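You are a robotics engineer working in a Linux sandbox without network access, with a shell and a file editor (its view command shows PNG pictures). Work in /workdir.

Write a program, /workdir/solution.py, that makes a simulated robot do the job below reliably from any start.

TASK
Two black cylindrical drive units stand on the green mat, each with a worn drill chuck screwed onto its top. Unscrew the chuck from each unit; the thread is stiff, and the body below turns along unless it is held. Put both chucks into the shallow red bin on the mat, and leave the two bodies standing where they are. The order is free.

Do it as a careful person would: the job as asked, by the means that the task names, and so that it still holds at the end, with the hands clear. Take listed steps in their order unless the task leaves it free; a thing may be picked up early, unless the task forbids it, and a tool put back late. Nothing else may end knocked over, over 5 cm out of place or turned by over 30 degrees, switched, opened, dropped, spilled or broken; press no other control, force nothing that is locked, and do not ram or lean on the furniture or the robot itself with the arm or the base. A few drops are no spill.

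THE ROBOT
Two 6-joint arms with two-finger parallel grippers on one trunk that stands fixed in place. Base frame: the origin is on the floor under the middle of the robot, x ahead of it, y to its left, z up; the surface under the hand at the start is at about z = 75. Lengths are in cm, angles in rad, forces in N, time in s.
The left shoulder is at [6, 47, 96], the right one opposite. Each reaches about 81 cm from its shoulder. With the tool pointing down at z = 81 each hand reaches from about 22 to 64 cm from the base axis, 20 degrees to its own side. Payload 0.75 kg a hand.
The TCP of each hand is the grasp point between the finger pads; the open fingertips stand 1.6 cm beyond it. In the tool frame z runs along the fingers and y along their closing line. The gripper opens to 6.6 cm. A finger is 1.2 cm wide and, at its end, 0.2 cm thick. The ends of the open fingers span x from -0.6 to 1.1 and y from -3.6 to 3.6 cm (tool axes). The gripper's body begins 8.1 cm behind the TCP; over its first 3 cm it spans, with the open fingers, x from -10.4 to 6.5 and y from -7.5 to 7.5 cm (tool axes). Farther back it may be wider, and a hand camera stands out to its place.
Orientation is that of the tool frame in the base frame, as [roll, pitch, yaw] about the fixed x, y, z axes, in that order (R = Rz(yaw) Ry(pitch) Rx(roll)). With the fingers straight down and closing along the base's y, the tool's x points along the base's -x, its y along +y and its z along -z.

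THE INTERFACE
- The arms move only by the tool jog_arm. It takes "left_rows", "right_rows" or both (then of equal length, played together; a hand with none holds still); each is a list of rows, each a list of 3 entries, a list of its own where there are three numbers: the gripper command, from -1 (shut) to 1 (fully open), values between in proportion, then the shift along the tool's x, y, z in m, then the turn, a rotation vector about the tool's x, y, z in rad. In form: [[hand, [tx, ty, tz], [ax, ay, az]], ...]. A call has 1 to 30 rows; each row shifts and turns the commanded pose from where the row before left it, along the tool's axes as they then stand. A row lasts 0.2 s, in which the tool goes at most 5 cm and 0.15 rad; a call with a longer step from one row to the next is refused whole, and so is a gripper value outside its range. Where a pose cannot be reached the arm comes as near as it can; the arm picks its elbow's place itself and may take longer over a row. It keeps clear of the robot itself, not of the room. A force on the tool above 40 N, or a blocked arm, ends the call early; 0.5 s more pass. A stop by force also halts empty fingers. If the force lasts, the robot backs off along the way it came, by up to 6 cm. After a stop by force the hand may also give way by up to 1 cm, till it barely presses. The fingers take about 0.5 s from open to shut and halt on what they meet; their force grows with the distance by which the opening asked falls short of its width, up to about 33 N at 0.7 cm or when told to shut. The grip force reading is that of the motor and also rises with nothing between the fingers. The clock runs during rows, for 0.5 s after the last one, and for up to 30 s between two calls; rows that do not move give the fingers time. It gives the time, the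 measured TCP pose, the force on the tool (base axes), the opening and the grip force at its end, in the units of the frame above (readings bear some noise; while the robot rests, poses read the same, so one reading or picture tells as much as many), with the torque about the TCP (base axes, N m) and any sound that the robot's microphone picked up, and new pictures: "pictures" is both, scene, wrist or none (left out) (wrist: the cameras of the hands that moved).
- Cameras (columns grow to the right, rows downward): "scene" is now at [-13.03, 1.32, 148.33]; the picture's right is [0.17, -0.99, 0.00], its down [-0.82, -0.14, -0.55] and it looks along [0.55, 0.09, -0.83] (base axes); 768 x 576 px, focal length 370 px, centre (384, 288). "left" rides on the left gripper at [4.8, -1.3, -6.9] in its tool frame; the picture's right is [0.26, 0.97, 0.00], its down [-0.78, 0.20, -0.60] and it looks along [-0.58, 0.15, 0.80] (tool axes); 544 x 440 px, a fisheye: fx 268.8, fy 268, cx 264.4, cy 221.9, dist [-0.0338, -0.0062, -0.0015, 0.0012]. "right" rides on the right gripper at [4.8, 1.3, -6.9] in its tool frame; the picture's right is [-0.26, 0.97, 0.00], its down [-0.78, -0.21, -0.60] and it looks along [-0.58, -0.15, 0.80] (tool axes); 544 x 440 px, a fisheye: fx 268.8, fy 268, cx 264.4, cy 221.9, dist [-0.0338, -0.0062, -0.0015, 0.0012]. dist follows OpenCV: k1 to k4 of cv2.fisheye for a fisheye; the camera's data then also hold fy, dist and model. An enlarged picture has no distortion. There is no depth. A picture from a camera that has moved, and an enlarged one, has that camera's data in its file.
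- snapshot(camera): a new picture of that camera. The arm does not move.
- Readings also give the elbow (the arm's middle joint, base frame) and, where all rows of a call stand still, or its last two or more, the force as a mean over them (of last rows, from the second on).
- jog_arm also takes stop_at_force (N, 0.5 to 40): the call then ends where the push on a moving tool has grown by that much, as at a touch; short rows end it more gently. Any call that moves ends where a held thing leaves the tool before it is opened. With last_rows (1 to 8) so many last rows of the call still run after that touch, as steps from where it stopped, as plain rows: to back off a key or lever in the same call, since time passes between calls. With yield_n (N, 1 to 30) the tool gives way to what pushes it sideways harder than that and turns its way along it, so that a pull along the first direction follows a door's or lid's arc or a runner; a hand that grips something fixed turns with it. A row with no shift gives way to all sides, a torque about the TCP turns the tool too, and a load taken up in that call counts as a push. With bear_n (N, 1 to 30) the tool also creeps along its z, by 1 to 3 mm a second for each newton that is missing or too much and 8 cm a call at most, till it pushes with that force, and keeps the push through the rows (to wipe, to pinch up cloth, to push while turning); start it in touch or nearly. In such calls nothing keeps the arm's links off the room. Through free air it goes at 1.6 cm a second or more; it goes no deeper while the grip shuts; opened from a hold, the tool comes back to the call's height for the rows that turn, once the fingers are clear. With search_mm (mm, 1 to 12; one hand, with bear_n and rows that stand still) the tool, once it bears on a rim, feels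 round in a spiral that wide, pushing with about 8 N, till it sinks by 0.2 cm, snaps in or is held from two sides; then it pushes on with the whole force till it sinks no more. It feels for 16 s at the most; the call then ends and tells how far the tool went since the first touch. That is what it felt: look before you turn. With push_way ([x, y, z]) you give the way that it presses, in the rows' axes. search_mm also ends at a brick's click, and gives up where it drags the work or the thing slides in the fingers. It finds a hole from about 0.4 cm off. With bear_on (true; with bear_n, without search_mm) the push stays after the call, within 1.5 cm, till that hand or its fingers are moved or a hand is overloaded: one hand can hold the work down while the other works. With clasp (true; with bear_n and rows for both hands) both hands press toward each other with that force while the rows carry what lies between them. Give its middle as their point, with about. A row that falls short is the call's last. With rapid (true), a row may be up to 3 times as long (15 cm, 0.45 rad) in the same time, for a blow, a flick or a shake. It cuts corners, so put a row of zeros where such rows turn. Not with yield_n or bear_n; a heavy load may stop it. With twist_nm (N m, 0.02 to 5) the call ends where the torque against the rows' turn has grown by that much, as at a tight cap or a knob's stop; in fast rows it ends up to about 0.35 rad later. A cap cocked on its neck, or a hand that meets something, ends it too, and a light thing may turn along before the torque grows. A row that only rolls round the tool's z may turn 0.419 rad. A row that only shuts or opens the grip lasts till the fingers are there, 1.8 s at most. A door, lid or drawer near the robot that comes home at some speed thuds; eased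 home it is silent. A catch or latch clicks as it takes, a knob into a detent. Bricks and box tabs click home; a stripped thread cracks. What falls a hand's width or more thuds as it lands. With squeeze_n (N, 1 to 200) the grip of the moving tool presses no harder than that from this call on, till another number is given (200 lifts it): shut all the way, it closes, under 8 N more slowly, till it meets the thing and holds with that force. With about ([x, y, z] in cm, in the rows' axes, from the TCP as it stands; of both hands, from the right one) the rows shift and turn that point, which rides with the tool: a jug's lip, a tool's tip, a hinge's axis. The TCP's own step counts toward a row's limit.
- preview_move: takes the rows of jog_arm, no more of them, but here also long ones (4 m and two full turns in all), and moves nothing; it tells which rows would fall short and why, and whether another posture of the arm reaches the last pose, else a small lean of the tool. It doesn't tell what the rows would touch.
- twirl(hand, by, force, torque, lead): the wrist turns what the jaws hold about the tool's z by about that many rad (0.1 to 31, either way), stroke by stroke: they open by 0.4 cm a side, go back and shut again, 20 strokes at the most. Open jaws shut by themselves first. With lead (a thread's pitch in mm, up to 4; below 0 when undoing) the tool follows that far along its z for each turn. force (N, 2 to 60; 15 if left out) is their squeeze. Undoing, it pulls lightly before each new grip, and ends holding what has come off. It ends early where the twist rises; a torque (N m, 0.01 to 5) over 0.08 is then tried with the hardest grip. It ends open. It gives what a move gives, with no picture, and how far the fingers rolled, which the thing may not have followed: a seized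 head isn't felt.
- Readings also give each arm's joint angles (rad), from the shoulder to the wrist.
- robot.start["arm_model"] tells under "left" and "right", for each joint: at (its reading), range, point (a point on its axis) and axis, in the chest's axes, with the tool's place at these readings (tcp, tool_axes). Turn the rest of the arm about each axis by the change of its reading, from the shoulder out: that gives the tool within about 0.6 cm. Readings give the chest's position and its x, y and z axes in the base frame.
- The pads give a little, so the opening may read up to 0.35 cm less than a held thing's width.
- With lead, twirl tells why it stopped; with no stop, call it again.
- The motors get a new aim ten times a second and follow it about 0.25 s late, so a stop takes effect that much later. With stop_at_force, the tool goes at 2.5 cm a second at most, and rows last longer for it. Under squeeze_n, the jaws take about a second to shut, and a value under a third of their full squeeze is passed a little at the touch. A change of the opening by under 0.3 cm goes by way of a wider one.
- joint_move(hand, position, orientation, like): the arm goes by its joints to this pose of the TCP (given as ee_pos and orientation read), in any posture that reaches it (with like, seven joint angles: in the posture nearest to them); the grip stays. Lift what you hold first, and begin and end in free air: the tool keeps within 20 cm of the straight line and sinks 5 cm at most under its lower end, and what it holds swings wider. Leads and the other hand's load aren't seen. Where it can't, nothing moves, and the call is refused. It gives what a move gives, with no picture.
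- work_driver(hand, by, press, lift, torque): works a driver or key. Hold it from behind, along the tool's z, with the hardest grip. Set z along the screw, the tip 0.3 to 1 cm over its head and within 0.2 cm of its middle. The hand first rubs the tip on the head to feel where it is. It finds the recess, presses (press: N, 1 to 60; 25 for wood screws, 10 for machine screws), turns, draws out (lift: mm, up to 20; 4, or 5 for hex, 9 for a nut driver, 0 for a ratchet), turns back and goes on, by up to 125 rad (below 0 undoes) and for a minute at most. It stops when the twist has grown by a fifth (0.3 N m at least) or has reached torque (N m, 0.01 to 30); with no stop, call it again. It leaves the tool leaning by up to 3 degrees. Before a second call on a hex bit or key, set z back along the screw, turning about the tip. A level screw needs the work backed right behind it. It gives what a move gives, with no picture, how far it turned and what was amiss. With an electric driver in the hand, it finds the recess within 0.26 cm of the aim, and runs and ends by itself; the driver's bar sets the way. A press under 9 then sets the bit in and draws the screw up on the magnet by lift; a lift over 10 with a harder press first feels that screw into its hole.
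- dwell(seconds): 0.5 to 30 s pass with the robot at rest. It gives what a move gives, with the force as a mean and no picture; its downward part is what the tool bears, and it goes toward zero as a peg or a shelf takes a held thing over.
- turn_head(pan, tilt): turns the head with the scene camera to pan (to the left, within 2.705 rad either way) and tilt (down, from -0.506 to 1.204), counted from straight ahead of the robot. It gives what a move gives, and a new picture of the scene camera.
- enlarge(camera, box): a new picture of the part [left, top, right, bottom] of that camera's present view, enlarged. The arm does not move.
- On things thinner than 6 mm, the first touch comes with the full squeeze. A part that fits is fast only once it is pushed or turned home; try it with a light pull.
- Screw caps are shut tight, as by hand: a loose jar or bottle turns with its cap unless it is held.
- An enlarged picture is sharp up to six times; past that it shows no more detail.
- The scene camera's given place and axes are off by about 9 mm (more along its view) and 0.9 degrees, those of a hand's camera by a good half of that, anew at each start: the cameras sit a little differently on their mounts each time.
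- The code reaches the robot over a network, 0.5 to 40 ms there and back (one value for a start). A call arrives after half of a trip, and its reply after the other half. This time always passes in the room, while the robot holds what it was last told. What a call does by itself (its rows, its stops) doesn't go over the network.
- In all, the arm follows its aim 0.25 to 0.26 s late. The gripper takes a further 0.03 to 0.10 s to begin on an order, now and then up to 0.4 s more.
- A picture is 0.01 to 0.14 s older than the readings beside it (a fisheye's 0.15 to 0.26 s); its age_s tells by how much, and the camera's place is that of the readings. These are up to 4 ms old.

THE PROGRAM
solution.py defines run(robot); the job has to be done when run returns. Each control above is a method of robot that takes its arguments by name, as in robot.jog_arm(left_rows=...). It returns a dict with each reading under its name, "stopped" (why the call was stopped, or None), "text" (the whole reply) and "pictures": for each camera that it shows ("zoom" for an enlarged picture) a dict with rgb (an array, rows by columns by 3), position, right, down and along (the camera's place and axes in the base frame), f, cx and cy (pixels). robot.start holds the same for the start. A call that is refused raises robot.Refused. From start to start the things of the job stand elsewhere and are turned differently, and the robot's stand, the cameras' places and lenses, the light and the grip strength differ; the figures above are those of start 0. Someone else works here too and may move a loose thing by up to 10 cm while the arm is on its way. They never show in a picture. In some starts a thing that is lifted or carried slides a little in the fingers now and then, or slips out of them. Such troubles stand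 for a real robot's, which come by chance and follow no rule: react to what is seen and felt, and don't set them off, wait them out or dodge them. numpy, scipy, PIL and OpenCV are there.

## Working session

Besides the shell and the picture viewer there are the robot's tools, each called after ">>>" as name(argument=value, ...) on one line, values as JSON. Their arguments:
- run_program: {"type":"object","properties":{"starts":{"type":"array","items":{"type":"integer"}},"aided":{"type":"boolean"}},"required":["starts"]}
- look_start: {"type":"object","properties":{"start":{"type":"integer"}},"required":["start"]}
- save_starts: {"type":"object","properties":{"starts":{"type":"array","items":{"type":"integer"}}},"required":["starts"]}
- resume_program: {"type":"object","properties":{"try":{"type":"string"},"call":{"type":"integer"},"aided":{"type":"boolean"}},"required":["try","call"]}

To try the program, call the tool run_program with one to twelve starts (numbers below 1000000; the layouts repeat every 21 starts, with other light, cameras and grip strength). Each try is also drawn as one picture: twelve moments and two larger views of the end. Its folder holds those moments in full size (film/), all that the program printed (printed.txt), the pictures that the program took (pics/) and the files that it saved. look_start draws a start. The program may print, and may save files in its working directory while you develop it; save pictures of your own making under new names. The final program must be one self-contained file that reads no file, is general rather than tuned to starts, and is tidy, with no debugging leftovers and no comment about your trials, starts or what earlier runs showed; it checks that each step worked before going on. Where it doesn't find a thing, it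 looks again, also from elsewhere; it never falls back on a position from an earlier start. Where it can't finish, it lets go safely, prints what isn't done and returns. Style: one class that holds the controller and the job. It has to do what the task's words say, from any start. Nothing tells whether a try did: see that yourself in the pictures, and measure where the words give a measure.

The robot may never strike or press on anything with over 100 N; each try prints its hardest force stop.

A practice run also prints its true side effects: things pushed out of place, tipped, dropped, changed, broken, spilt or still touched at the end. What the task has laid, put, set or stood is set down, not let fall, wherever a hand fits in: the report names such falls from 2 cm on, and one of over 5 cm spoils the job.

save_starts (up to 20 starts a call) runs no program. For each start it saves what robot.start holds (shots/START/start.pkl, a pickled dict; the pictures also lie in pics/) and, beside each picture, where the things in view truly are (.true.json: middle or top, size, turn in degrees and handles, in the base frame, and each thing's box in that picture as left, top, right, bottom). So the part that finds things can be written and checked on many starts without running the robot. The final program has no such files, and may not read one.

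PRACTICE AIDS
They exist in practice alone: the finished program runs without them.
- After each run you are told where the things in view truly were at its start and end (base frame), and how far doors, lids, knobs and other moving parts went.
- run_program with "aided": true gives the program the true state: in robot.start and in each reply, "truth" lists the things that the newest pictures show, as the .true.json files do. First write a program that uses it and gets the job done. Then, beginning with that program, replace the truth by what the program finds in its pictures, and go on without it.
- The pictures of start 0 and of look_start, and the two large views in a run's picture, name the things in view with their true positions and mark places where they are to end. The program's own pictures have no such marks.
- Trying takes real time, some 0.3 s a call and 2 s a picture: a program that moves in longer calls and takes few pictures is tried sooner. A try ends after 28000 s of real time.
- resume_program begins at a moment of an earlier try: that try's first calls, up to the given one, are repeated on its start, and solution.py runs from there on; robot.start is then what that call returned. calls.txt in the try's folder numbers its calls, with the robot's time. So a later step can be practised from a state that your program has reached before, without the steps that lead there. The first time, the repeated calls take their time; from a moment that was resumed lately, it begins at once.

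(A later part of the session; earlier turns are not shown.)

```bash
cd /workdir; cat src/b_vis.py src/b_wsurvey.py
```

```text
# ---------------------------------------------------------------- pictures

def camera_axes(picture):
    return np.array([picture['right'], picture['down'], picture['along']])


def lens(picture, v):
    """Pixels of points given in the camera's frame."""
    if 'dist' not in picture:
        return [picture['cx'], picture['cy']] + picture['f'] * v[..., :2] / v[..., 2:]
    r = np.hypot(v[..., 0], v[..., 1]) + 1e-9
    t, k = np.arctan2(r, v[..., 2]), picture['dist']
    d = t * np.polyval([*k[::-1], 1], t * t) / r
    return np.stack([picture['cx'] + picture['f'] * d * v[..., 0], picture['cy'] + picture['fy'] * d * v[..., 1]], -1)


def project(picture, points):
    return lens(picture, (points - np.asarray(picture['position'])) @ camera_axes(picture).T)


def sample(image, at):
    flat = at.reshape(at.shape[0], -1, 2).astype(np.float32)
    return cv2.remap(image, flat, None, cv2.INTER_LINEAR).reshape(at.shape[:-1] + image.shape[2:])


def edge_maps(rgb, blur, hidden):
    """Direction of the edges, with and without sign, scaled by the strongest edge nearby."""
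    image = cv2.GaussianBlur(np.log(rgb.astype(np.float32) + 15), (0, 0), blur)
    gx, gy = cv2.Sobel(image, -1, 1, 0) * (blur / 8), cv2.Sobel(image, -1, 0, 1) * (blur / 8)
    xx, yy, xy = (gx * gx).mean(2), (gy * gy).mean(2), (gx * gy).mean(2)
    size = 2 * int(1.5 * blur + .5) + 1
    peak = cv2.dilate(xx + yy, np.ones((size, size), np.uint8)) + .03 ** 2
    maps = np.dstack([(xx - yy) / peak, 2 * xy / peak, gx.mean(2) / np.sqrt(peak), gy.mean(2) / np.sqrt(peak)])
    maps[hidden] = 0
    return maps.astype(np.float32)


def edge_match(maps, at, normal, polarity):
    m, nx, ny = sample(maps, at), normal[..., 0], normal[..., 1]
    plain = m[..., 0] * (nx * nx - ny * ny) + m[..., 1] * 2 * nx * ny
    signed = (m[..., 2] * nx + m[..., 3] * ny) * polarity
    return np.where(polarity == 0, plain, signed * np.abs(signed))


def fit(picture, place, outline, spread, blurs, tries=4000, seeds=40):
    """The parameters that lay a model's outline on the picture's edges, and how well it lies there.

    place(x, points) gives model points in the camera's frame for each row of x.  outline(x) gives
    the edge points, their tangents, the sign of each edge and some points that must look dark.
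    """
    spread = np.asarray(spread, float)
    hidden = picture.get('hidden', np.zeros(picture['rgb'].shape[:2], bool))
    shown = (~hidden).astype(np.float32)
    bright = np.clip((cv2.GaussianBlur(picture['rgb'].astype(np.float32).mean(2), (0, 0), 1.5) - 90) / 60, 0, 1) * shown
    x = np.random.default_rng(0).normal(size=(tries, len(spread))) * spread
    x[0] = 0
    points, tangents, polarity, dark = outline(x[0])

    def contour(x):
        at = lens(picture, place(x, points))
        way = unit(lens(picture, place(x, points + .05 * tangents)) - at)
        return at, way[..., ::-1] * [1, -1]

    def score(x):
        at, normal = contour(x)
        s = edge_match(maps, at, normal, polarity).mean(1) / np.maximum(sample(shown, at).mean(1), .7)
        if len(dark):
            s -= .6 * sample(bright, lens(picture, place(x, dark))).mean(1)
        return s - .005 * ((x / spread) ** 2).sum(1)

    for level, blur in enumerate(blurs):
        maps = edge_maps(picture['rgb'], blur, hidden)
        if level == 0:
            scores = np.concatenate([score(part) for part in np.array_split(x, 1 + tries // 1500)])
        x = x[np.argsort(-scores)[:600]]
        marks, keep = lens(picture, place(x, points[::10])), [0]
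        for i in range(1, len(x)):
            if len(keep) < max(seeds >> level, 2) and np.abs(marks[keep] - marks[i]).mean((1, 2)).min() > .6 * blur:
                keep.append(i)
        x = x[keep]
        if level:
            points, tangents, polarity, dark = outline(x[0])
        steps = np.linspace(-2.5, 2.5, 15) * blur
        for _ in range(4):
            at, normal = contour(x)
            across = normal[:, :, None]
            match = edge_match(maps, at[:, :, None] + steps[:, None] * across, across, polarity[:, None]).clip(0)
            pull = (match * np.exp(-.5 * (steps / (2.5 * blur)) ** 2)) ** 6
            miss = (pull * steps).sum(2) / (pull.sum(2) + 1e-12)
            weight = match.max(2) / (1 + (miss / blur) ** 2) / blur ** 2
            J = np.stack([((lens(picture, place(x + d, points)) - at) * normal).sum(2) * 100
                          for d in np.diag(spread) / 100], 2)
            JW = (J * weight[..., None]).transpose(0, 2, 1)
            x = x + spread * np.linalg.solve(JW @ J + np.eye(len(spread)),
                                             JW @ miss[..., None] - (x / spread)[..., None])[..., 0]
        scores = score(x)
    return x[np.argmax(scores)], scores.max()


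def fit_mount(picture, place, axes, width):
    """A hand camera's true place and axes in the tool frame, from the fingers that it sees."""
    points, tangents = [], []
    for side in (1, -1):
        for p, q, n in (((1.56, 1.72, -1.9), (.86, .235, 1.6), 14), ((.86, -.05, 1.6), (-.08, -.05, 1.6), 8),
                        ((-.08, -.05, 1.6), (-1.87, .435, -3.4), 16)):
            p, q = (np.add(v, [0, width / 2, 0]) * [1, side, 1] for v in (p, q))
            points += list(np.linspace(p, q, n + 2)[1:-1])
            tangents += [side * unit(q - p)] * n
    model = np.array(points), np.array(tangents), -np.ones(len(points)), []
    x, score = fit(picture, lambda x, at: (at - place - x[:, None, :3]) @ (axes @ turn(x[:, 3:])).transpose(0, 2, 1),
                   lambda x: model, [.5] * 3 + [.006] * 3, (5, 3, 1.5, 1), tries=1500, seeds=16)
    return place + x[:3], axes @ turn(x[3:]), score


def finger_mask(picture, place, axes, width):
    """The pixels of a hand camera that show its own fingers or lie outside its round view."""
    height, length = picture['rgb'].shape[:2]
    mask = cv2.circle(np.ones((height, length), np.uint8), (length // 2, height // 2), 248, 0, -1)
    corners = np.array([(.9, .25, 1.65), (.9, -.1, 1.65), (-.1, -.1, 1.65), (-.1, .25, 1.65), (2.1, 2.9, -4.2),
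                        (3.1, 3.1, -5.4), (3.1, .6, -5.4), (-2.6, .6, -5.4), (-2.6, 3.1, -5.4), (-2, .8, -7), (2.2, .8, -7)])
    for side in (1, -1):
        v = (corners + [0, width / 2, 0]) * [1, side, 1]
        edges = np.linspace(v[:, None], v[None], 5).reshape(-1, 3)
        cv2.fillConvexPoly(mask, cv2.convexHull(lens(picture, (edges - place) @ axes.T).astype(np.int32)), 1)
    return cv2.dilate(mask, np.ones((5, 5), np.uint8)) > 0


# Profiles of the parts: height, radius, and the edge that shows there going upward
# (1 dark to bright, -1 bright to dark, 0 either, None no edge).
BODY = [(1.8, 2.29, None), (5.05, 2.29, None), (5.15, 2.24, 1), (7.12, 1.58, 0), (7.13, .55, None), (8.2, .55, 0)]
CHUCK = [(7.21, 1.96, 0), (7.4, 2.07, None), (9.19, 2.08, 0), (11.75, 2.08, None), (11.83, 1.97, 1), (13., 1.03, 0)]
UNIT = BODY[:3] + [(7.12, 1.58, -1), (7.21, 1.96, -1)] + CHUCK[1:]


def solid_outline(shape, out, up):
    """The outline of a round part for an eye at (out, 0, up) in the part's own frame."""
    h, r = np.array([ring[:2] for ring in shape]).T
    edges = []
    for i in range(len(h) - 1):
        c = (r[i] + (r[i + 1] - r[i]) / (h[i + 1] - h[i]) * (up - h[i])) / out
        if abs(c) < 1 and h[i + 1] - h[i] > .5:
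            for a in (np.arccos(c), -np.arccos(c)):
                p, q = (np.array([r[k] * np.cos(a), r[k] * np.sin(a), h[k]]) for k in (i, i + 1))
                edges += [(at, unit(q - p), 0) for at in np.linspace(p, q, int((h[i + 1] - h[i]) * 3) + 3)[1:-1]]
    for z, radius, sign in shape:
        if sign is not None:
            edges += [([radius * np.cos(a), radius * np.sin(a), z], [-np.sin(a), np.cos(a), 0], sign)
                      for a in np.linspace(-np.pi, np.pi, int(radius * 16), endpoint=False)]
    points, tangents, polarity = (np.array(column) for column in zip(*edges))
    dark = np.array([[np.interp(z, h, r) * np.cos(a), np.interp(z, h, r) * np.sin(a), z]
                     for z in (2.5, 3.5, 4.5, 8, 10, 11) if h[0] < z < h[-1] for a in (-.9, -.45, 0, .45, .9)])

    def visible(at):
        way = at[:, None] + np.geomspace(.3, 14, 24)[:, None] * unit([out, 0, up] - at)[:, None]
        return (norm(way[..., :2]) > np.interp(way[..., 2], h, r, -1, -1) - .05).all(1)

    seen = visible(points)
    return points[seen], tangents[seen], polarity[seen], dark[visible(dark)]


def facing(foot, axis, eye):
    """A part's frame with x toward the eye, and how far out and up the eye is in it."""
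    up = ((eye - foot) * axis).sum(-1, keepdims=True)
    out = eye - foot - up * axis
    return np.stack([unit(out), np.cross(axis, unit(out)), axis], -2), norm(out), up[..., 0]


def fit_solid(picture, shape, foot, axis, spread, tilt, **options):
    """Foot, axis and score of a round part expected within spread (cm) and tilt of this place."""
    eye, axes = np.asarray(picture['position']), camera_axes(picture)
    middle = (shape[0][0] + shape[-1][0]) / 2
    across = facing(foot, axis, eye)[0][:2]

    def pose(x):
        tilted = unit(axis + x[..., 3:] @ across)
        return foot + x[..., :3] + middle * (axis - tilted), tilted

    def place(x, points):
        feet, tilted = pose(x)
        return points @ (facing(feet, tilted, eye)[0] @ axes.T) + ((feet - eye) @ axes.T)[:, None]

    scale = picture['f'] / norm(foot + middle * axis - eye)
    x, score = fit(picture, place, lambda x: solid_outline(shape, *facing(*pose(x), eye)[1:]),
                   np.r_[np.broadcast_to(spread, 3), tilt, tilt], [max(b * scale, .9) for b in (.35, .2, .11, .06)], **options)
    return *pose(x), score


def fit_part(picture, part, foot, axis, spread, tilt, **options):
    """Like fit_solid.  A loose chuck's foot is on the mat under its middle, and it has an axis of its own."""
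    if part['shape'] is not CHUCK:
        return fit_solid(picture, part['shape'], foot, axis, spread, tilt, **options)
    middle, height = (CHUCK[0][0] + CHUCK[-1][0]) / 2, 2.9 if part['along'][2] > .7 else 2.1
    at, along, score = fit_solid(picture, CHUCK, foot + height * UP - middle * part['along'], part['along'], spread, .15, **options)
    return at + middle * along - height * UP, UP, score


# ---------------------------------------------------------------- the scene camera's view of the mat

BIN_HALF = np.array([10., 7., 2.25])
BIN_FLOOR = .6
SHELF = 108.5, 114.5        # underside and top of the shelf over the back of the mat
BIN_CORNERS = np.array([(x, y, z) for z in (2, 0) for x, y in ((1, 1), (-1, 1), (-1, -1), (1, -1))]) * BIN_HALF


def lattice(xs, ys, z=MAT):
    return np.stack(np.meshgrid(xs, ys, [z], indexing='ij'), -1)[:, :, 0]


MAP_STEP = .4
MAP = lattice(np.arange(22, 86, MAP_STEP), np.arange(-52, 52, MAP_STEP))


def on_level(picture, pixels, z):
    """Where the rays of these pixels meet the height z."""
    rays = np.c_[(np.reshape(pixels, (-1, 2)) - [picture['cx'], picture['cy']]) / picture['f'], np.ones(np.size(pixels) // 2)]
    rays = rays @ camera_axes(picture)
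    return picture['position'] + rays * (z - picture['position'][2]) / rays[:, 2:]


def silhouette(picture, points):
    mask = np.zeros(picture['rgb'].shape[:2], np.uint8)
    hull = cv2.convexHull((16 * project(picture, points.reshape(-1, 3))).astype(np.int32))
    return cv2.fillConvexPoly(mask, hull, 1, shift=4) > 0


def bin_corners(tray, wider=0.):
    return (BIN_CORNERS + wider * np.sign(BIN_CORNERS) * [1, 1, 0]) @ about_z(tray['yaw']).T + tray['at']


def covered(picture, tray, parts, wider):
    """The pixels that show the bin or these parts."""
    mask = silhouette(picture, bin_corners(tray, wider))
    ring = np.array([about_z(a)[0] for a in np.arange(12) * np.pi / 6])
    for part in parts:
        rings = [ring * (r + wider) + h * UP for h, r in ((0, 3.), (part['shape'][-1][0] + wider, 1.8))]
        mask |= silhouette(picture, part['foot'] + np.array(rings))
    return mask


def redness(picture):
    r, g, b = cv2.GaussianBlur(picture['rgb'].astype(np.float32), (0, 0), 1).transpose(2, 0, 1)
    return (r > 1.45 * np.maximum(g, b) + 12) & (g < 1.35 * b + 14)


def from_above(picture):
    """A hand camera's picture as a plain camera in its place would take it, looking straight down."""
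    view = dict(position=picture['position'], right=[0., -1, 0], down=[-1., 0, 0], along=-UP, f=100., cx=200., cy=200.)
    pixels = np.dstack(np.meshgrid(np.arange(400.), np.arange(400.)))
    at = project(picture, on_level(view, pixels, MAT).reshape(400, 400, 3))
    return dict(view, rgb=sample(picture['rgb'], at), hidden=sample((~picture['hidden']).astype(np.float32), at) < 1)


def fit_bin(picture, red, tray, rise):
    """The bin near this one, and some rise higher or lower, that best covers the red; and the share that it misses."""
    shown = ~picture.get('hidden', np.zeros_like(red))

    def moved(x):
        return dict(at=tray['at'] + x[:3] * [1, 1, rise], yaw=tray['yaw'] + x[3] / 10)

    def mismatch(x):
        model = silhouette(picture, bin_corners(moved(x))) & shown
        return (model ^ red & shown).sum() / ((model | red & shown).sum() + 1) + .005 * x[2] ** 2

    x = np.zeros(4)
    for size in (2, .7):
        x = minimize(mismatch, x, method='Nelder-Mead', options=dict(initial_simplex=x + size * np.eye(5, 4), xatol=.03)).x
    return moved(x), mismatch(x)


def find_bin(picture):
    """The bin as the red patch of its size and shape, or None."""
    red = cv2.morphologyEx(redness(picture).astype(np.uint8), cv2.MORPH_CLOSE, np.ones((7, 7), np.uint8))
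    found = [(None, .3)]
    for contour in cv2.findContours(red, cv2.RETR_EXTERNAL, cv2.CHAIN_APPROX_SIMPLE)[0]:
        hull = cv2.convexHull(contour)
        flat = on_level(picture, hull, MAT + BIN_HALF[2])[:, :2].astype(np.float32)
        centre, (length, width), angle = cv2.minAreaRect(flat)
        if 200 < cv2.contourArea(flat) < 600 and centre[0] < 70 and abs(centre[1]) < 55:
            patch = cv2.fillConvexPoly(np.zeros_like(red), hull, 1) > 0
            found.append(fit_bin(picture, patch, dict(at=np.r_[centre, MAT], yaw=np.radians(angle + 90 * (width > length))), 0))
    return min(found, key=lambda option: option[1])[0]


def bin_contents(picture, tray):
    """Points in the bin's own frame that cover what lies in it, one for each square of the map."""
    inside = silhouette(picture, bin_corners(tray, -.8)[:4])
    dark = cv2.morphologyEx((inside & ~redness(picture)).astype(np.uint8), cv2.MORPH_OPEN, np.ones((5, 5), np.uint8))
    points = MAP + (BIN_FLOOR + 2.4) * UP
    return (points[sample(dark, project(picture, points)) > 0] - tray['at']) @ about_z(tray['yaw'])


def open_mat(picture, known, homes):
    """A function that tells how far a place is inside the mat, which ends at the table's bright rim."""
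    def cells(points):
        return (points - MAP[0, 0])[..., 1::-1] / MAP_STEP

    at = project(picture, MAP)
    light = cv2.GaussianBlur(np.log(sample(picture['rgb'], at).mean(2) + 15), (0, 0), .8)
    ridge = (cv2.morphologyEx(light, cv2.MORPH_TOPHAT, np.ones((9, 9))) > .25) & (sample(known.astype(np.uint8), at) == 0)
    _, label, stats, _ = cv2.connectedComponentsWithStats(cv2.dilate(ridge.astype(np.uint8), np.ones((3, 3), np.uint8)))
    rim = ((stats[:, 2:4].max(1) * MAP_STEP > 20)[label] & (label > 0)).astype(np.uint8)
    beyond = MAP[..., 0] > max(69, homes[:, 0].max() + 6)
    for share in np.linspace(0, 1, 120):
        beyond |= sample(rim, cells(homes.mean(0) + share * (MAP - homes.mean(0)))) > 0
    distance = cv2.distanceTransform(np.pad(~beyond[1:-1, 1:-1], 1).astype(np.uint8), cv2.DIST_L2, 5) * MAP_STEP
    return lambda feet: sample(distance, cells(feet))


def find_shelf(picture):
    """An x that is safely short of the shelf's front edge, where its white top ends."""
    xs = np.arange(44, 84, .4)
    light = np.log(sample(picture['rgb'], project(picture, lattice(xs, np.arange(-22, 14.), SHELF[1]))).mean(2) + 15)
    step = np.convolve(np.median(light, 1), np.repeat([1, -1], 10), 'valid')
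    return xs[10 + step[:60].argmax()] - 2.5


def odd_spots(picture, known, mat):
    """The places on the mat that differ most from their surroundings, as a fallen chuck would."""
    at = project(picture, MAP + 2.5 * UP)
    light = (60 * np.log(sample(picture['rgb'], at).mean(2) / 15 + 1)).astype(np.uint8)
    free = (sample(known.astype(np.uint8), at) == 0) & (mat(MAP) > 1)
    odd = cv2.GaussianBlur(cv2.absdiff(light, cv2.medianBlur(light, 31)) * free.astype(np.float32), (0, 0), 3)
    peaks = (odd == cv2.dilate(odd, np.ones((15, 15)))) & (odd > 6)
    return MAP[peaks][np.argsort(-odd[peaks])]
```

```bash
cd /workdir; cat src/z_dbg.py src/x3.py; cat dev/lib.py dev/m.py; diff <(cat src/[a-h]_*.py src/z_dbg.py src/x3.py) solution.py && echo same
```

```text
# ======== development only
import pickle, time, builtins, traceback
_log = None
def say(*a):
    builtins.print(*a); note(*a)
def note(*a):
    global _log
    if _log is None: _log = open('log.txt', 'w')
    builtins.print(*a, file=_log, flush=True)
np.set_printoptions(precision=2, suppress=True, linewidth=200)
def crop(pic, shape, foot, axis, size=300):
    F, out, up = facing(foot, axis, np.asarray(pic['position'])); P, T, pol, _ = solid_outline(shape, out, up)
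    u = project(pic, P @ F + foot)
    c = (u.min(0) + u.max(0)) / 2; r = (u.max(0) - u.min(0)).max() * .7; k = size / 2 / r
    M = np.array([[k, 0, size / 2 - k * c[0]], [0, k, size / 2 - k * c[1]]])
    im = cv2.warpAffine((255 * (pic['rgb'][:, :, ::-1] / 255.) ** .7).astype(np.uint8), M, (size, size), flags=cv2.INTER_CUBIC)
    for v, q in zip(u @ M[:, :2].T + M[:, 2], pol): cv2.circle(im, tuple(int(round(t)) for t in v), 1, [(0, 255, 255), (0, 0, 255), (255, 100, 0)][int(q)], -1)
    return im
_fit_solid = fit_solid
def fit_solid(picture, shape, foot, axis, spread, tilt, **k):
    f, a, s = _fit_solid(picture, shape, foot, axis, spread, tilt, **k); d = Dbg.me
    if d is None or np.max(spread) > 5: return f, a, s
    n = len(d.log) - 1; name = 'U' if shape is UNIT else 'B' if shape is BODY else 'C'
    im = crop(picture, shape, f, a); cv2.putText(im, '%d %s %.2f' % (n, name, s), (3, 14), 0, .5, (0, 255, 0), 1); s > .15 * (shape is CHUCK) - .5 * (shape is not CHUCK) and cv2.imwrite('fit%03d%s%s.jpg' % (n, name, '' if not d.fits or d.fits[-1][0] != n else 'b'), im)
    d.fits.append((n, {k: v for k, v in picture.items() if k not in ('rgb', 'hidden')}, dict(d.mount), name, foot, axis, spread, tilt, f, a, s))
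    mid = (shape[0][0] + shape[-1][0]) / 2
    if shape is not CHUCK or s > .15 or 'dist' in picture: note('   fit', n, name, 'foot', f, 'moved', f + mid * a - foot - mid * axis, 'tilt', np.degrees(a[:2]).round(1), 'score %.2f' % s)
    return f, a, s
class Dbg(Job):
    me = None; verbose = True
    def __init__(self, robot):
        Dbg.me = self; self.log = []; self.fits = []; self.truth = []; self.take('start', None, robot.start); super().__init__(robot)
    def take(self, name, args, r):
        if r.get('truth'): self.truth = r['truth']
        pics = {}
        for c, p in (r.get('pictures') or {}).items():
            fn = 'p%03d_%s.png' % (len(self.log), c); cv2.imwrite(fn, p['rgb'][:, :, ::-1], [cv2.IMWRITE_PNG_COMPRESSION, 3]); pics[c] = {k: v for k, v in p.items() if k != 'rgb'}; pics[c]['file'] = fn
            if c == 'scene': self.scene_pic = p
        self.log.append((name, args, {**r, 'pictures': pics}))
        std = ('left_', 'right_', 'chest', 'head', 'clock', 'left joints', 'right joints', 'pictures', 'stops so far', 'taken')
        ex = [l for l in r['text'].split('\n') if not l.startswith(std)]
        if ex and name not in ('start', 'enlarge'): note('   >>', len(self.log) - 1, name, ' | '.join(ex)[:400])
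    def call(self, name, **k):
        r = super().call(name, **k); self.take(name, k, r); return r
    def save(self): pickle.dump(self.log, open('log.pkl', 'wb')); pickle.dump(self.fits, open('fits.pkl', 'wb'))
    def glide(self, hand, path, *a, **k):
        r = super().glide(hand, path, *a, **k); p, R = self.pose(hand); P, Q = forward(hand, path[-1]); q = self.joints(hand)
        if self.verbose: note('  glide', len(self.log) - 1, hand[0], 't%.0f' % self.state['clock'], 'p', p.round(1), 'miss', p - P, 'qmiss', ((q - path[-1]) * 1000).round().astype(int), 'tau', (-jacobian(hand, q, 1) @ self.state[hand + '_ft_force'])[:3].round(1), 'q', q[1:].round(2), 'w', self.width(hand))
        return r
    def tr(self, snap=True, near=None):
        if snap: self.call('snapshot', camera='scene')
        note('   truth', len(self.log) - 1, *['%s %s %d/%d' % (t['name'][0], t['centre'], t['yaw'], t['tilt']) for t in self.truth if t['name'] != 'parts tray' and t['centre'][2] < 112 and t['centre'][0] < 90 and (near is None or norm(np.array(t['centre'][:2]) - near[:2]) < 7.5)])
    def zoom(self, P, half):
        pic = self.scene_pic; u = project(pic, np.array(P, float)); r = half * pic['f'] / norm(np.array(P) - pic['position'])
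        return self.call('enlarge', camera='scene', box=[int(max(0, u[0] - r * 4 / 3)), int(max(0, u[1] - r)), int(min(768, u[0] + r * 4 / 3)), int(min(576, u[1] + r))])
    def true_scene(self):
        self.call('snapshot', camera='scene'); T = self.truth
        b = [t for t in T if t['name'] == 'parts bin' and t['centre'][2] < 80 and t['centre'][0] < 70][0]
        return dict(at=np.r_[b['centre'][:2], MAT], yaw=np.radians(b['yaw'])), [dict(shape=UNIT, foot=np.r_[t['centre'][:2], MAT], axis=UP) for t in T if t['name'] == 'drive unit']
    def brief(self):
        return ' '.join('%s%s %d/%d' % (t['name'][0], t['centre'], t['yaw'], t['tilt']) for t in self.truth if t['name'] != 'parts tray' and t['centre'][2] < 112 and t['centre'][0] < 90)
    def survey(self):
        super().survey(); self.tr(False); b = self.scene['bin']
        note('SURVEY', len(self.log) - 1, 'bin', b['at'][:2], '%.0f' % np.degrees(b['yaw']), 'contents', len(self.scene['contents']), *[('U' if p['shape'] is UNIT else 'B', p['foot'][:2], p['home'][:2]) for p in self.parts])
    def fetch(self, c):
        note('FETCH', len(self.log) - 1, c['foot'], c['along']); super().fetch(c)
    def slide(self, part, target):
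        note('SLIDE', len(self.log) - 1, part['foot'][:2], target[:2]); super().slide(part, target)
        if self.truth: self.tr()
    def reach(self, hand, part, heading, grip, onward=()):
        note('REACH', len(self.log) - 1, hand, 'heading %.0f' % np.degrees(heading), 'pitch %.0f' % np.degrees(grip[0])); r = super().reach(hand, part, heading, grip, onward); note('  offset', self.offset[hand], r[0] - part['foot']); return r
    def close(self, hand):
        try: super().close(hand)
        finally: note('  closed', hand, self.width(hand))
    def lifts_off(self, hand, axis):
        if self.truth: self.tr(False)
        n = len(self.log); d = lambda r: r[hand + '_ee_pos'][2] - r[OTHER[hand] + '_ee_pos'][2]; d0 = d(self.state)
        r = super().lifts_off(hand, axis); note('  PULL', r, *['%.2f' % (d(l[2]) - d0) for l in self.log[n:] if 'left_ee_pos' in l[2]]); return r
    def unscrew(self, part):
        note('UNSCREW', len(self.log) - 1); super().unscrew(part)
    def deliver(self, hand):
        note('DELIVER', len(self.log) - 1); super().deliver(hand); self.tr()
    def check(self, condition, trouble):
        if not condition:
            say('TROUBLE', len(self.log) - 1, trouble); self.call('snapshot', camera='scene'); self.tr(False)
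        super().check(condition, trouble)
_fit_bin = fit_bin
def fit_bin(picture, red, tray, rise):
    t, m = _fit_bin(picture, red, tray, rise); d = Dbg.me
    if d and rise:
        im = picture['rgb'][:, :, ::-1].copy(); im[picture['hidden']] //= 3; im[red & ~picture['hidden']] |= np.array([90, 0, 0], np.uint8)
        cv2.polylines(im, [cv2.convexHull(project(picture, bin_corners(t)).astype(np.int32))], True, (0, 255, 0)); cv2.imwrite('bin%03d.jpg' % (len(d.log) - 1), im)
        note('   binfit', t['at'] - tray['at'], '%.1f' % np.degrees(t['yaw'] - tray['yaw']), 'mismatch %.2f' % m)
    return t, m
print = note
def run(robot):
    x = Dbg(robot)
    try: experiment(x)
    except Exception: note(traceback.format_exc()); say(traceback.format_exc()[-500:])
    finally: x.save()
def experiment(x):
    x.run(); say('end', len(x.log), 't%.0f' % x.state['clock'], 'cpu%.0f' % time.process_time())
import glob,pickle,time,sys
exec(''.join(open(f).read() for f in sorted(glob.glob('/workdir/src/[a-h]_*.py'))))
np.set_printoptions(precision=2,suppress=True,linewidth=200)
def load_fits(run):
    log=pickle.load(open(run+'/log.pkl','rb')); out=[]
    for n,pic,mount,name,foot,axis,spread,tilt,f,a,s in pickle.load(open(run+'/fits.pkl','rb')):
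        cam=list(log[n][2]['pictures'])[0]; pic=dict(pic); pic['rgb']=cv2.imread(f'{run}/p{n:03d}_{cam}.png')[:,:,::-1].copy()
        if cam in mount: pic['hidden']=finger_mask(pic,*mount[cam],next(l[2][cam+'_grip_width'] for l in log[n::-1] if cam+'_grip_width' in l[2]))
        out.append(dict(n=n,pic=pic,name=name,foot=foot,axis=axis,spread=spread,tilt=tilt,f=f,a=a,s=s,cam=cam,run=run))
    return out
import sys,cv2,numpy as np,glob
# montage: out cols height gamma files...
cols,H,g=int(sys.argv[1]),int(sys.argv[2]),float(sys.argv[3])
ims=[]
for f in sys.argv[4:]:
    im=cv2.imread(f); im=(255*(im/255.)**g).astype(np.uint8); W=H*4//3
    k=min(H/im.shape[0],W/im.shape[1]); im=cv2.resize(im,None,fx=k,fy=k,interpolation=cv2.INTER_AREA)
    c=np.zeros((H,W,3),np.uint8); c[:im.shape[0],:im.shape[1]]=im[:H,:W]
    cv2.putText(c,'/'.join(f.split('/')[1:])[-28:],(4,14),0,.45,(0,255,255),1); ims.append(c)
while len(ims)%cols: ims.append(0*ims[0])
cv2.imwrite('pics/g.png',np.vstack([np.hstack(ims[i:i+cols]) for i in range(0,len(ims),cols)]))
same
```

>>> run_program(starts=[0,1,2,3,4,6,7,8,9,10,11,16], aided=true)

```text
start 0: the program ran to its end; ended at 920 s after 443 calls; force stops 1, the hardest at 40 N; side effects: none; picture: runs/021_start0/film.png
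truly, at the start (base frame, cm): drive unit middle [59.9, 4.7, 78.6], turned -162.0 degrees; keyless chuck middle [59.9, 4.7, 85.5], turned -162.0 degrees; parts bin middle [39.7, 8.3, 77.3], turned -131.0 degrees; drive unit middle [59.8, -4.4, 78.6], turned -159.0 degrees; keyless chuck middle [59.8, -4.4, 85.5], turned -159.0 degrees
truly, at the end (base frame, cm): drive unit middle [60.8, 5.0, 78.6], turned -160.0 degrees; keyless chuck middle [34.9, 4.3, 77.5], turned -47.0 degrees; parts bin middle [39.7, 8.2, 77.3], turned -131.0 degrees; drive unit middle [59.6, -4.1, 78.6], turned -158.0 degrees; keyless chuck middle [43.7, 11.7, 77.4], turned -63.0 degrees
TROUBLE 218 the part is out of the right hand's reach
end 444 t917 cpu196

start 1: the program ran to its end; ended at 847 s after 421 calls; force stops 3, the hardest at 40 N; side effects: none; picture: runs/021_start1/film.png
truly, at the start (base frame, cm): drive unit middle [52.1, -17.0, 78.6], turned -87.0 degrees; keyless chuck middle [52.1, -17.0, 85.5], turned -87.0 degrees; parts bin middle [34.1, 3.5, 77.2], turned 86.0 degrees; drive unit middle [61.3, -5.5, 78.6], turned 35.0 degrees; keyless chuck middle [61.3, -5.5, 85.5], turned 35.0 degrees
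truly, at the end (base frame, cm): drive unit middle [52.5, -17.0, 78.6], turned -84.0 degrees; keyless chuck middle [35.3, -2.0, 77.4], turned 55.0 degrees; parts bin middle [34.1, 3.6, 77.2], turned 86.0 degrees; drive unit middle [61.8, -5.5, 78.6], turned 37.0 degrees; keyless chuck middle [33.5, 9.8, 77.4], turned -171.0 degrees
end 422 t843 cpu190

start 2: the program ran to its end; ended at 852 s after 412 calls; force stops 3, the hardest at 40 N; side effects: none; picture: runs/021_start2/film.png
truly, at the start (base frame, cm): drive unit middle [54.6, 14.6, 78.6], turned -55.0 degrees; keyless chuck middle [54.6, 14.6, 85.5], turned -55.0 degrees; parts bin middle [40.9, 13.3, 77.2], turned -95.0 degrees; drive unit middle [55.9, -5.5, 78.6], turned -91.0 degrees; keyless chuck middle [55.9, -5.5, 85.5], turned -91.0 degrees
truly, at the end (base frame, cm): drive unit middle [55.7, 15.5, 78.6], turned -50.0 degrees; keyless chuck middle [42.2, 7.8, 77.4], turned 61.0 degrees; parts bin middle [41.0, 13.2, 77.2], turned -95.0 degrees; drive unit middle [56.4, -5.4, 78.6], turned -89.0 degrees; keyless chuck middle [41.6, 18.2, 77.4], turned 133.0 degrees
end 413 t848 cpu185

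start 3: the program ran to its end; ended at 1222 s after 575 calls; force stops 2, the hardest at 40 N; side effects: drive was pushed out of place; drive was pushed out of place; picture: runs/021_start3/film.png
truly, at the start (base frame, cm): drive unit middle [55.5, 18.0, 78.6], turned -153.0 degrees; keyless chuck middle [55.5, 18.0, 85.5], turned -153.0 degrees; parts bin middle [40.8, 3.3, 77.3], turned -111.0 degrees; drive unit middle [55.5, 5.0, 78.6], turned 105.0 degrees; keyless chuck middle [55.5, 5.0, 85.5], turned 105.0 degrees
truly, at the end (base frame, cm): drive unit middle [53.7, 0.2, 78.6], turned -156.0 degrees; keyless chuck middle [39.2, -2.9, 77.4], turned 158.0 degrees; parts bin middle [40.8, 3.3, 77.3], turned -111.0 degrees; drive unit middle [47.1, 40.5, 78.6], turned 104.0 degrees; keyless chuck middle [42.9, 6.9, 77.4], turned 177.0 degrees
TROUBLE 504 there is no room to work
TROUBLE 509 there is no room to work
TROUBLE 514 there is no room to work
TROUBLE 519 there is no room to work
TROUBLE 524 there is no room to work
TROUBLE 529 there is no room to work
TROUBLE 534 there is no room to work
TROUBLE 539 there is no room to work
TROUBLE 544 there is no room to work
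TROUBLE 549 there is no room to work
TROUBLE 554 there is no room to work
TROUBLE 559 there is no room to work
TROUBLE 564 there is no room to work
TROUBLE 569 there is no room to work
TROUBLE 574 there is no room to work
end 576 t1206 cpu409

start 4: the program ran to its end; ended at 1097 s after 491 calls; force stops 0; side effects: none; picture: runs/021_start4/film.png
truly, at the start (base frame, cm): drive unit middle [65.6, 28.7, 78.6], turned 129.0 degrees; keyless chuck middle [65.6, 28.7, 85.5], turned 129.0 degrees; parts bin middle [40.4, 26.4, 77.3], turned -25.0 degrees; drive unit middle [49.4, 5.8, 78.6], turned 38.0 degrees; keyless chuck middle [49.4, 5.8, 85.5], turned 38.0 degrees
truly, at the end (base frame, cm): drive unit middle [65.7, 28.7, 78.6], turned 133.0 degrees; keyless chuck middle [37.7, 27.8, 77.5], turned -58.0 degrees; parts bin middle [40.1, 26.5, 77.3], turned -25.0 degrees; drive unit middle [49.3, 5.4, 78.6], turned 39.0 degrees; keyless chuck middle [43.6, 24.7, 77.4], turned -180.0 degrees
TROUBLE 79 the left hand has lost sight of its part
TROUBLE 352 the left hand has lost sight of its part
end 492 t1094 cpu292

start 6: the program ran to its end; ended at 1161 s after 588 calls; force stops 20, the hardest at 40 N; side effects: none; picture: runs/021_start6/film.png
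truly, at the start (base frame, cm): drive unit middle [58.7, 1.0, 78.6], turned 13.0 degrees; keyless chuck middle [58.7, 1.0, 85.5], turned 13.0 degrees; parts bin middle [36.8, -5.5, 77.2], turned -180.0 degrees; drive unit middle [52.0, 9.8, 78.6], turned 155.0 degrees; keyless chuck middle [52.0, 9.8, 85.5], turned 155.0 degrees
truly, at the end (base frame, cm): drive unit middle [58.8, 0.4, 78.6], turned 10.0 degrees; keyless chuck middle [38.9, -7.7, 77.4], turned -4.0 degrees; parts bin middle [36.8, -5.5, 77.2], turned -180.0 degrees; drive unit middle [52.2, 9.6, 78.6], turned -117.0 degrees; keyless chuck middle [31.0, -3.8, 77.4], turned 42.0 degrees
TROUBLE 110 a pose is out of reach
TROUBLE 115 the right hand does not get to its pose
end 589 t1158 cpu194

start 7: the program ran to its end; ended at 1114 s after 599 calls; force stops 12, the hardest at 40 N; side effects: none; picture: runs/021_start7/film.png
truly, at the start (base frame, cm): drive unit middle [41.0, 17.3, 78.6], turned 152.0 degrees; keyless chuck middle [41.0, 17.3, 85.5], turned 152.0 degrees; parts bin middle [40.8, -4.8, 77.2], turned -143.0 degrees; drive unit middle [57.8, -1.1, 78.6], turned -40.0 degrees; keyless chuck middle [57.8, -1.1, 85.5], turned -40.0 degrees
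truly, at the end (base frame, cm): drive unit middle [41.8, 17.6, 78.6], turned 153.0 degrees; keyless chuck middle [43.3, 0.5, 77.3], turned -170.0 degrees; parts bin middle [40.8, -4.8, 77.2], turned -143.0 degrees; drive unit middle [58.0, -0.5, 78.6], turned -39.0 degrees; keyless chuck middle [38.0, -7.7, 77.4], turned -20.0 degrees
TROUBLE 13 a pose is out of reach
end 600 t1111 cpu167

start 8: the program ran to its end; ended at 1047 s after 524 calls; force stops 0; side effects: none; picture: runs/021_start8/film.png
truly, at the start (base frame, cm): drive unit middle [65.9, 19.5, 78.6], turned 93.0 degrees; keyless chuck middle [65.9, 19.5, 85.5], turned 93.0 degrees; parts bin middle [37.1, 11.7, 77.3], turned 107.0 degrees; drive unit middle [53.7, 12.0, 78.6], turned -74.0 degrees; keyless chuck middle [53.7, 12.0, 85.5], turned -74.0 degrees
truly, at the end (base frame, cm): drive unit middle [66.5, 20.1, 78.6], turned 93.0 degrees; keyless chuck middle [37.2, 13.8, 77.5], turned -165.0 degrees; parts bin middle [37.1, 11.6, 77.3], turned 107.0 degrees; drive unit middle [54.1, 11.7, 78.6], turned -79.0 degrees; keyless chuck middle [39.4, 6.2, 77.4], turned -6.0 degrees
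end 525 t1044 cpu196

start 9: the program ran to its end; ended at 873 s after 414 calls; force stops 1, the hardest at 40 N; side effects: none; picture: runs/021_start9/film.png
truly, at the start (base frame, cm): drive unit middle [60.2, 25.1, 78.6], turned -83.0 degrees; keyless chuck middle [60.2, 25.1, 85.5], turned -83.0 degrees; parts bin middle [38.6, 13.9, 77.2], turned -105.0 degrees; drive unit middle [56.7, 8.0, 78.6], turned -2.0 degrees; keyless chuck middle [56.7, 8.0, 85.5], turned -2.0 degrees
truly, at the end (base frame, cm): drive unit middle [60.6, 25.5, 78.6], turned -82.0 degrees; keyless chuck middle [38.7, 17.8, 77.4], turned 129.0 degrees; parts bin middle [38.6, 13.9, 77.2], turned -105.0 degrees; drive unit middle [57.5, 8.0, 78.6], turned 0.0 degrees; keyless chuck middle [37.7, 7.8, 77.4], turned -36.0 degrees
end 415 t870 cpu193

start 10: the program ran to its end; ended at 1735 s after 907 calls; force stops 41, the hardest at 40 N; side effects: none; picture: runs/021_start10/film.png
truly, at the start (base frame, cm): drive unit middle [63.4, 6.4, 78.6], turned -146.0 degrees; keyless chuck middle [63.4, 6.4, 85.5], turned -146.0 degrees; parts bin middle [41.6, -1.4, 77.2], turned 49.0 degrees; drive unit middle [50.0, -18.6, 78.6], turned 83.0 degrees; keyless chuck middle [50.0, -18.6, 85.5], turned 83.0 degrees
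truly, at the end (base frame, cm): drive unit middle [64.3, 6.7, 78.6], turned -99.0 degrees; keyless chuck middle [44.5, 1.6, 77.4], turned -19.0 degrees; parts bin middle [41.5, -1.5, 77.2], turned 49.0 degrees; drive unit middle [50.3, -18.3, 78.6], turned 80.0 degrees; keyless chuck middle [37.7, -6.7, 77.4], turned 155.0 degrees
TROUBLE 55 a pose is out of reach
TROUBLE 632 a pose is out of reach
TROUBLE 677 the right hand has lost sight of its part
end 908 t1732 cpu332

start 11: the program ran to its end; ended at 892 s after 462 calls; force stops 1, the hardest at 40 N; side effects: none; picture: runs/021_start11/film.png
truly, at the start (base frame, cm): drive unit middle [65.4, 10.8, 78.6], turned 56.0 degrees; keyless chuck middle [65.4, 10.8, 85.5], turned 56.0 degrees; parts bin middle [38.9, 0.3, 77.3], turned 0.0 degrees; drive unit middle [61.0, -8.8, 78.6], turned 131.0 degrees; keyless chuck middle [61.0, -8.8, 85.5], turned 131.0 degrees
truly, at the end (base frame, cm): drive unit middle [66.1, 10.8, 78.6], turned 52.0 degrees; keyless chuck middle [34.5, 1.3, 77.5], turned 131.0 degrees; parts bin middle [39.0, 0.3, 77.3], turned 0.0 degrees; drive unit middle [62.4, -8.6, 78.6], turned 130.0 degrees; keyless chuck middle [45.2, 1.2, 77.4], turned -98.0 degrees
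end 463 t888 cpu154

start 16: the program ran to its end; ended at 812 s after 424 calls; force stops 4, the hardest at 40 N; side effects: drive was pushed out of place; drive is still touched; drive/cap is still touched; picture: runs/021_start16/film.png
truly, at the start (base frame, cm): drive unit middle [58.9, 5.4, 78.6], turned 38.0 degrees; keyless chuck middle [58.9, 5.4, 85.5], turned 38.0 degrees; parts bin middle [42.3, 9.5, 77.3], turned 142.0 degrees; drive unit middle [64.4, -15.9, 78.6], turned 85.0 degrees; keyless chuck middle [64.4, -15.9, 85.5], turned 85.0 degrees
truly, at the end (base frame, cm): drive unit middle [55.2, -0.6, 78.6], turned 38.0 degrees; keyless chuck middle [26.4, 37.4, 115.3], turned 107.0 degrees; parts bin middle [42.3, 9.5, 77.3], turned 142.0 degrees; drive unit middle [64.9, -16.2, 78.6], turned 84.0 degrees; keyless chuck middle [48.1, 6.0, 77.4], turned -99.0 degrees
TROUBLE 185 the right hand has lost sight of its part
TROUBLE 408 the bin is not where it was
end 412 t811 cpu146
```

```bash
cd /workdir; grep -v glide runs/021_start16/log.txt | cut -c1-220 | tail -30; echo; grep -E "SURVEY|SLIDE|REACH|UNSCREW|DELIVER|TROUBLE|Trying" runs/021_start3/log.txt | cut -c1-200 | head -70
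```

```text
   >> 386 jog_arm stopped in row 4 (left hand): the force on the tool passed its limit at 40 N (the readings are from after the stop); the commanded pose is now the measured one
  PULL False -0.02 -0.02
   fit 390 U foot [54.84 -3.17 75.29] moved [-0.06  0.06  0.06] tilt [0.2 0.8] score 0.36
  closed left 3.4
   truth 393 d [55.1, -0.5, 78.6] 38/1 k [55.1, -0.4, 85.7] 101/1 p [42.3, 9.5, 77.3] 142/0 d [64.9, -16.2, 78.6] 84/0 k [48.1, 6.0, 77.4] -99/90
  PULL False -0.02 -0.01
  closed right 4.18
   fit 400 U foot [54.87 -3.24 75.27] moved [ 0.04 -0.08 -0.02] tilt [0.3 0.7] score 0.35
  closed left 3.42
   truth 403 d [55.2, -0.6, 78.6] 38/1 k [55.1, -0.4, 85.7] 131/1 p [42.3, 9.5, 77.3] 142/0 d [64.9, -16.2, 78.6] 84/0 k [48.1, 6.0, 77.4] -99/90
  PULL True 1.68 2.24 3.16
DELIVER 406
   binfit [-0.74  2.16 -0.75] 5.7 mismatch 0.35
TROUBLE 408 the bin is not where it was
   truth 409 d [55.2, -0.6, 78.6] 38/0 k [42.2, 10.0, 88.9] 58/40 p [42.3, 9.5, 77.3] 142/0 d [64.9, -16.2, 78.6] 84/0 k [48.1, 6.0, 77.4] -99/90
Trying again: the bin is not where it was
Trying again: it found no way there; nothing moved
Trying again: it found no way there; nothing moved
Trying again: it found no way there; nothing moved
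Trying again: it found no way there; nothing moved
Trying again: it found no way there; nothing moved
Trying again: it found no way there; nothing moved
Trying again: it found no way there; nothing moved
Trying again: it found no way there; nothing moved
Trying again: it found no way there; nothing moved
Trying again: it found no way there; nothing moved
Trying again: it found no way there; nothing moved
Trying again: it found no way there; nothing moved
Trying again: it found no way there; nothing moved
end 412 t811 cpu146

SURVEY 6 bin [42.99  2.9 ] 68 contents 0 ('U', array([57.75,  4.33]), array([57.75,  4.33])) ('U', array([57.97, 17.39]), array([57.97, 17.39]))
SLIDE 6 [57.97 17.39] [61. 30.]
REACH 6 left heading -50 pitch 24
SURVEY 30 bin [42.98  2.89] 68 contents 0 ('U', array([57.76,  4.33]), array([57.75,  4.33])) ('U', array([61.75, 30.2 ]), array([57.97, 17.39]))
SLIDE 30 [57.76  4.33] [58.  3.]
REACH 30 left heading -80 pitch 25
SURVEY 53 bin [43.02  2.89] 68 contents 0 ('U', array([57.86,  2.8 ]), array([57.75,  4.33])) ('U', array([61.76, 30.2 ]), array([57.97, 17.39]))
SLIDE 53 [57.86  2.8 ] [58.  3.]
REACH 53 left heading -80 pitch 25
SURVEY 75 bin [43.01  2.95] 68 contents 0 ('U', array([58.46,  3.05]), array([57.75,  4.33])) ('U', array([61.76, 30.2 ]), array([57.97, 17.39]))
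UNSCREW 75
REACH 75 right heading 65 pitch 24
REACH 88 left heading -85 pitch 18
DELIVER 274
SURVEY 297 bin [43.    2.89] 68 contents 128 ('B', array([58.4 ,  2.54]), array([57.75,  4.33])) ('U', array([61.76, 30.2 ]), array([57.97, 17.39]))
SLIDE 297 [58.4   2.54] [49. 39.]
REACH 297 left heading -50 pitch 58
SURVEY 329 bin [42.99  2.89] 68 contents 128 ('B', array([49.81, 40.03]), array([57.75,  4.33])) ('U', array([61.77, 30.2 ]), array([57.97, 17.39]))
SLIDE 329 [61.77 30.2 ] [56.5  0. ]
REACH 329 left heading -90 pitch 25
SURVEY 360 bin [43.   2.9] 68 contents 128 ('B', array([49.81, 40.02]), array([57.75,  4.33])) ('U', array([55.91, -0.34]), array([57.97, 17.39]))
UNSCREW 360
REACH 360 right heading 85 pitch 24
REACH 369 left heading -90 pitch 18
DELIVER 480
SURVEY 504 bin [43.11  2.89] 68 contents 258 ('B', array([49.8 , 40.02]), array([57.75,  4.33])) ('B', array([55.85, -0.43]), array([57.97, 17.39]))
TROUBLE 504 there is no room to work
Trying again: there is no room to work
SURVEY 509 bin [43.02  2.92] 68 contents 258 ('B', array([49.82, 40.03]), array([57.75,  4.33])) ('B', array([55.86, -0.43]), array([57.97, 17.39]))
TROUBLE 509 there is no room to work
Trying again: there is no room to work
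SURVEY 514 bin [42.94  2.9 ] 68 contents 257 ('B', array([49.81, 40.02]), array([57.75,  4.33])) ('B', array([55.86, -0.43]), array([57.97, 17.39]))
TROUBLE 514 there is no room to work
Trying again: there is no room to work
SURVEY 519 bin [42.98  2.87] 68 contents 257 ('B', array([49.81, 40.02]), array([57.75,  4.33])) ('B', array([55.86, -0.43]), array([57.97, 17.39]))
TROUBLE 519 there is no room to work
Trying again: there is no room to work
SURVEY 524 bin [42.99  2.91] 68 contents 258 ('B', array([49.83, 40.03]), array([57.75,  4.33])) ('B', array([55.86, -0.43]), array([57.97, 17.39]))
TROUBLE 524 there is no room to work
Trying again: there is no room to work
SURVEY 529 bin [42.94  2.87] 68 contents 258 ('B', array([49.81, 40.02]), array([57.75,  4.33])) ('B', array([55.86, -0.43]), array([57.97, 17.39]))
TROUBLE 529 there is no room to work
Trying again: there is no room to work
SURVEY 534 bin [43.02  2.92] 68 contents 258 ('B', array([49.83, 40.03]), array([57.75,  4.33])) ('B', array([55.86, -0.43]), array([57.97, 17.39]))
TROUBLE 534 there is no room to work
Trying again: there is no room to work
SURVEY 539 bin [43.02  2.92] 68 contents 258 ('B', array([49.81, 40.02]), array([57.75,  4.33])) ('B', array([55.86, -0.43]), array([57.97, 17.39]))
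TROUBLE 539 there is no room to work
Trying again: there is no room to work
SURVEY 544 bin [43.06  2.91] 67 contents 258 ('B', array([49.83, 40.03]), array([57.75,  4.33])) ('B', array([55.86, -0.43]), array([57.97, 17.39]))
TROUBLE 544 there is no room to work
Trying again: there is no room to work
SURVEY 549 bin [42.99  2.91] 68 contents 257 ('B', array([49.81, 40.02]), array([57.75,  4.33])) ('B', array([55.86, -0.43]), array([57.97, 17.39]))
TROUBLE 549 there is no room to work
Trying again: there is no room to work
SURVEY 554 bin [43.02  2.92] 68 contents 257 ('B', array([49.83, 40.03]), array([57.75,  4.33])) ('B', array([55.86, -0.43]), array([57.97, 17.39]))
TROUBLE 554 there is no room to work
Trying again: there is no room to work
SURVEY 559 bin [42.97  2.9 ] 68 contents 257 ('B', array([49.81, 40.02]), array([57.75,  4.33])) ('B', array([55.86, -0.43]), array([57.97, 17.39]))
TROUBLE 559 there is no room to work
Trying again: there is no room to work
SURVEY 564 bin [43.05  2.91] 67 contents 258 ('B', array([49.83, 40.03]), array([57.75,  4.33])) ('B', array([55.86, -0.43]), array([57.97, 17.39]))
TROUBLE 564 there is no room to work
Trying again: there is no room to work
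SURVEY 569 bin [42.97  2.85] 68 contents 258 ('B', array([49.81, 40.02]), array([57.75,  4.33])) ('B', array([55.86, -0.43]), array([57.97, 17.39]))
TROUBLE 569 there is no room to work
Trying again: there is no room to work
SURVEY 574 bin [43.01  3.02] 68 contents 258 ('B', array([49.83, 40.03]), array([57.75,  4.33])) ('B', array([55.86, -0.43]), array([57.97, 17.39]))
TROUBLE 574 there is no room to work
Trying again: there is no room to work
```

```bash
cd /workdir; for s in 0 1 2 3 6 7 9 10 11 16; do echo == $s; grep -E ">>" runs/021_start$s/log.txt | cut -c1-260 | sed -E 's/[0-9]+(\.[0-9]+)?/N/g' | sort | uniq -c | sort -rn | head -6; done
```

```text
== 0
      1    >> N jog_arm stopped in row N (left hand): the force on the tool passed its limit at N N (the readings are from after the stop); the commanded pose is now the measured one
== 1
      3    >> N jog_arm stopped in row N (right hand): the force on the tool passed its limit at N N (the readings are from after the stop); the commanded pose is now the measured one
== 2
      3    >> N jog_arm stopped in row N (left hand): the force on the tool passed its limit at N N (the readings are from after the stop); the commanded pose is now the measured one
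== 3
      2    >> N jog_arm stopped in row N (left hand): the force on the tool passed its limit at N N (the readings are from after the stop); the commanded pose is now the measured one
== 6
     13    >> N jog_arm stopped in row N (left hand): the force on the tool passed its limit at N N (the readings are from after the stop); the commanded pose is now the measured one
      4    >> N jog_arm stopped in row N (right hand): the force on the tool passed its limit at N N (the readings are from after the stop); the commanded pose is now the measured one
      3    >> N jog_arm stopped in row N (right hand): the force on the tool passed its limit at N N (the readings are from after the stop) (hand on the other arm); the commanded pose is now the measured one
      1    >> N jog_arm right hand out of reach, approached as far as the arm can: row N (row N: the arm can't take that pose from this posture; short by N cm and N rad)
== 7
     12    >> N jog_arm stopped in row N (right hand): the force on the tool passed its limit at N N (the readings are from after the stop); the commanded pose is now the measured one
== 9
      1    >> N jog_arm stopped in row N (left hand): the force on the tool passed its limit at N N (the readings are from after the stop); the commanded pose is now the measured one
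== 10
     21    >> N jog_arm stopped in row N (right hand): the force on the tool passed its limit at N N (the readings are from after the stop); the commanded pose is now the measured one
     20    >> N jog_arm stopped in row N (left hand): the force on the tool passed its limit at N N (the readings are from after the stop); the commanded pose is now the measured one
== 11
      1    >> N jog_arm stopped in row N (left hand): the force on the tool passed its limit at N N (the readings are from after the stop); the commanded pose is now the measured one
== 16
      4    >> N jog_arm stopped in row N (left hand): the force on the tool passed its limit at N N (the readings are from after the stop); the commanded pose is now the measured one
```

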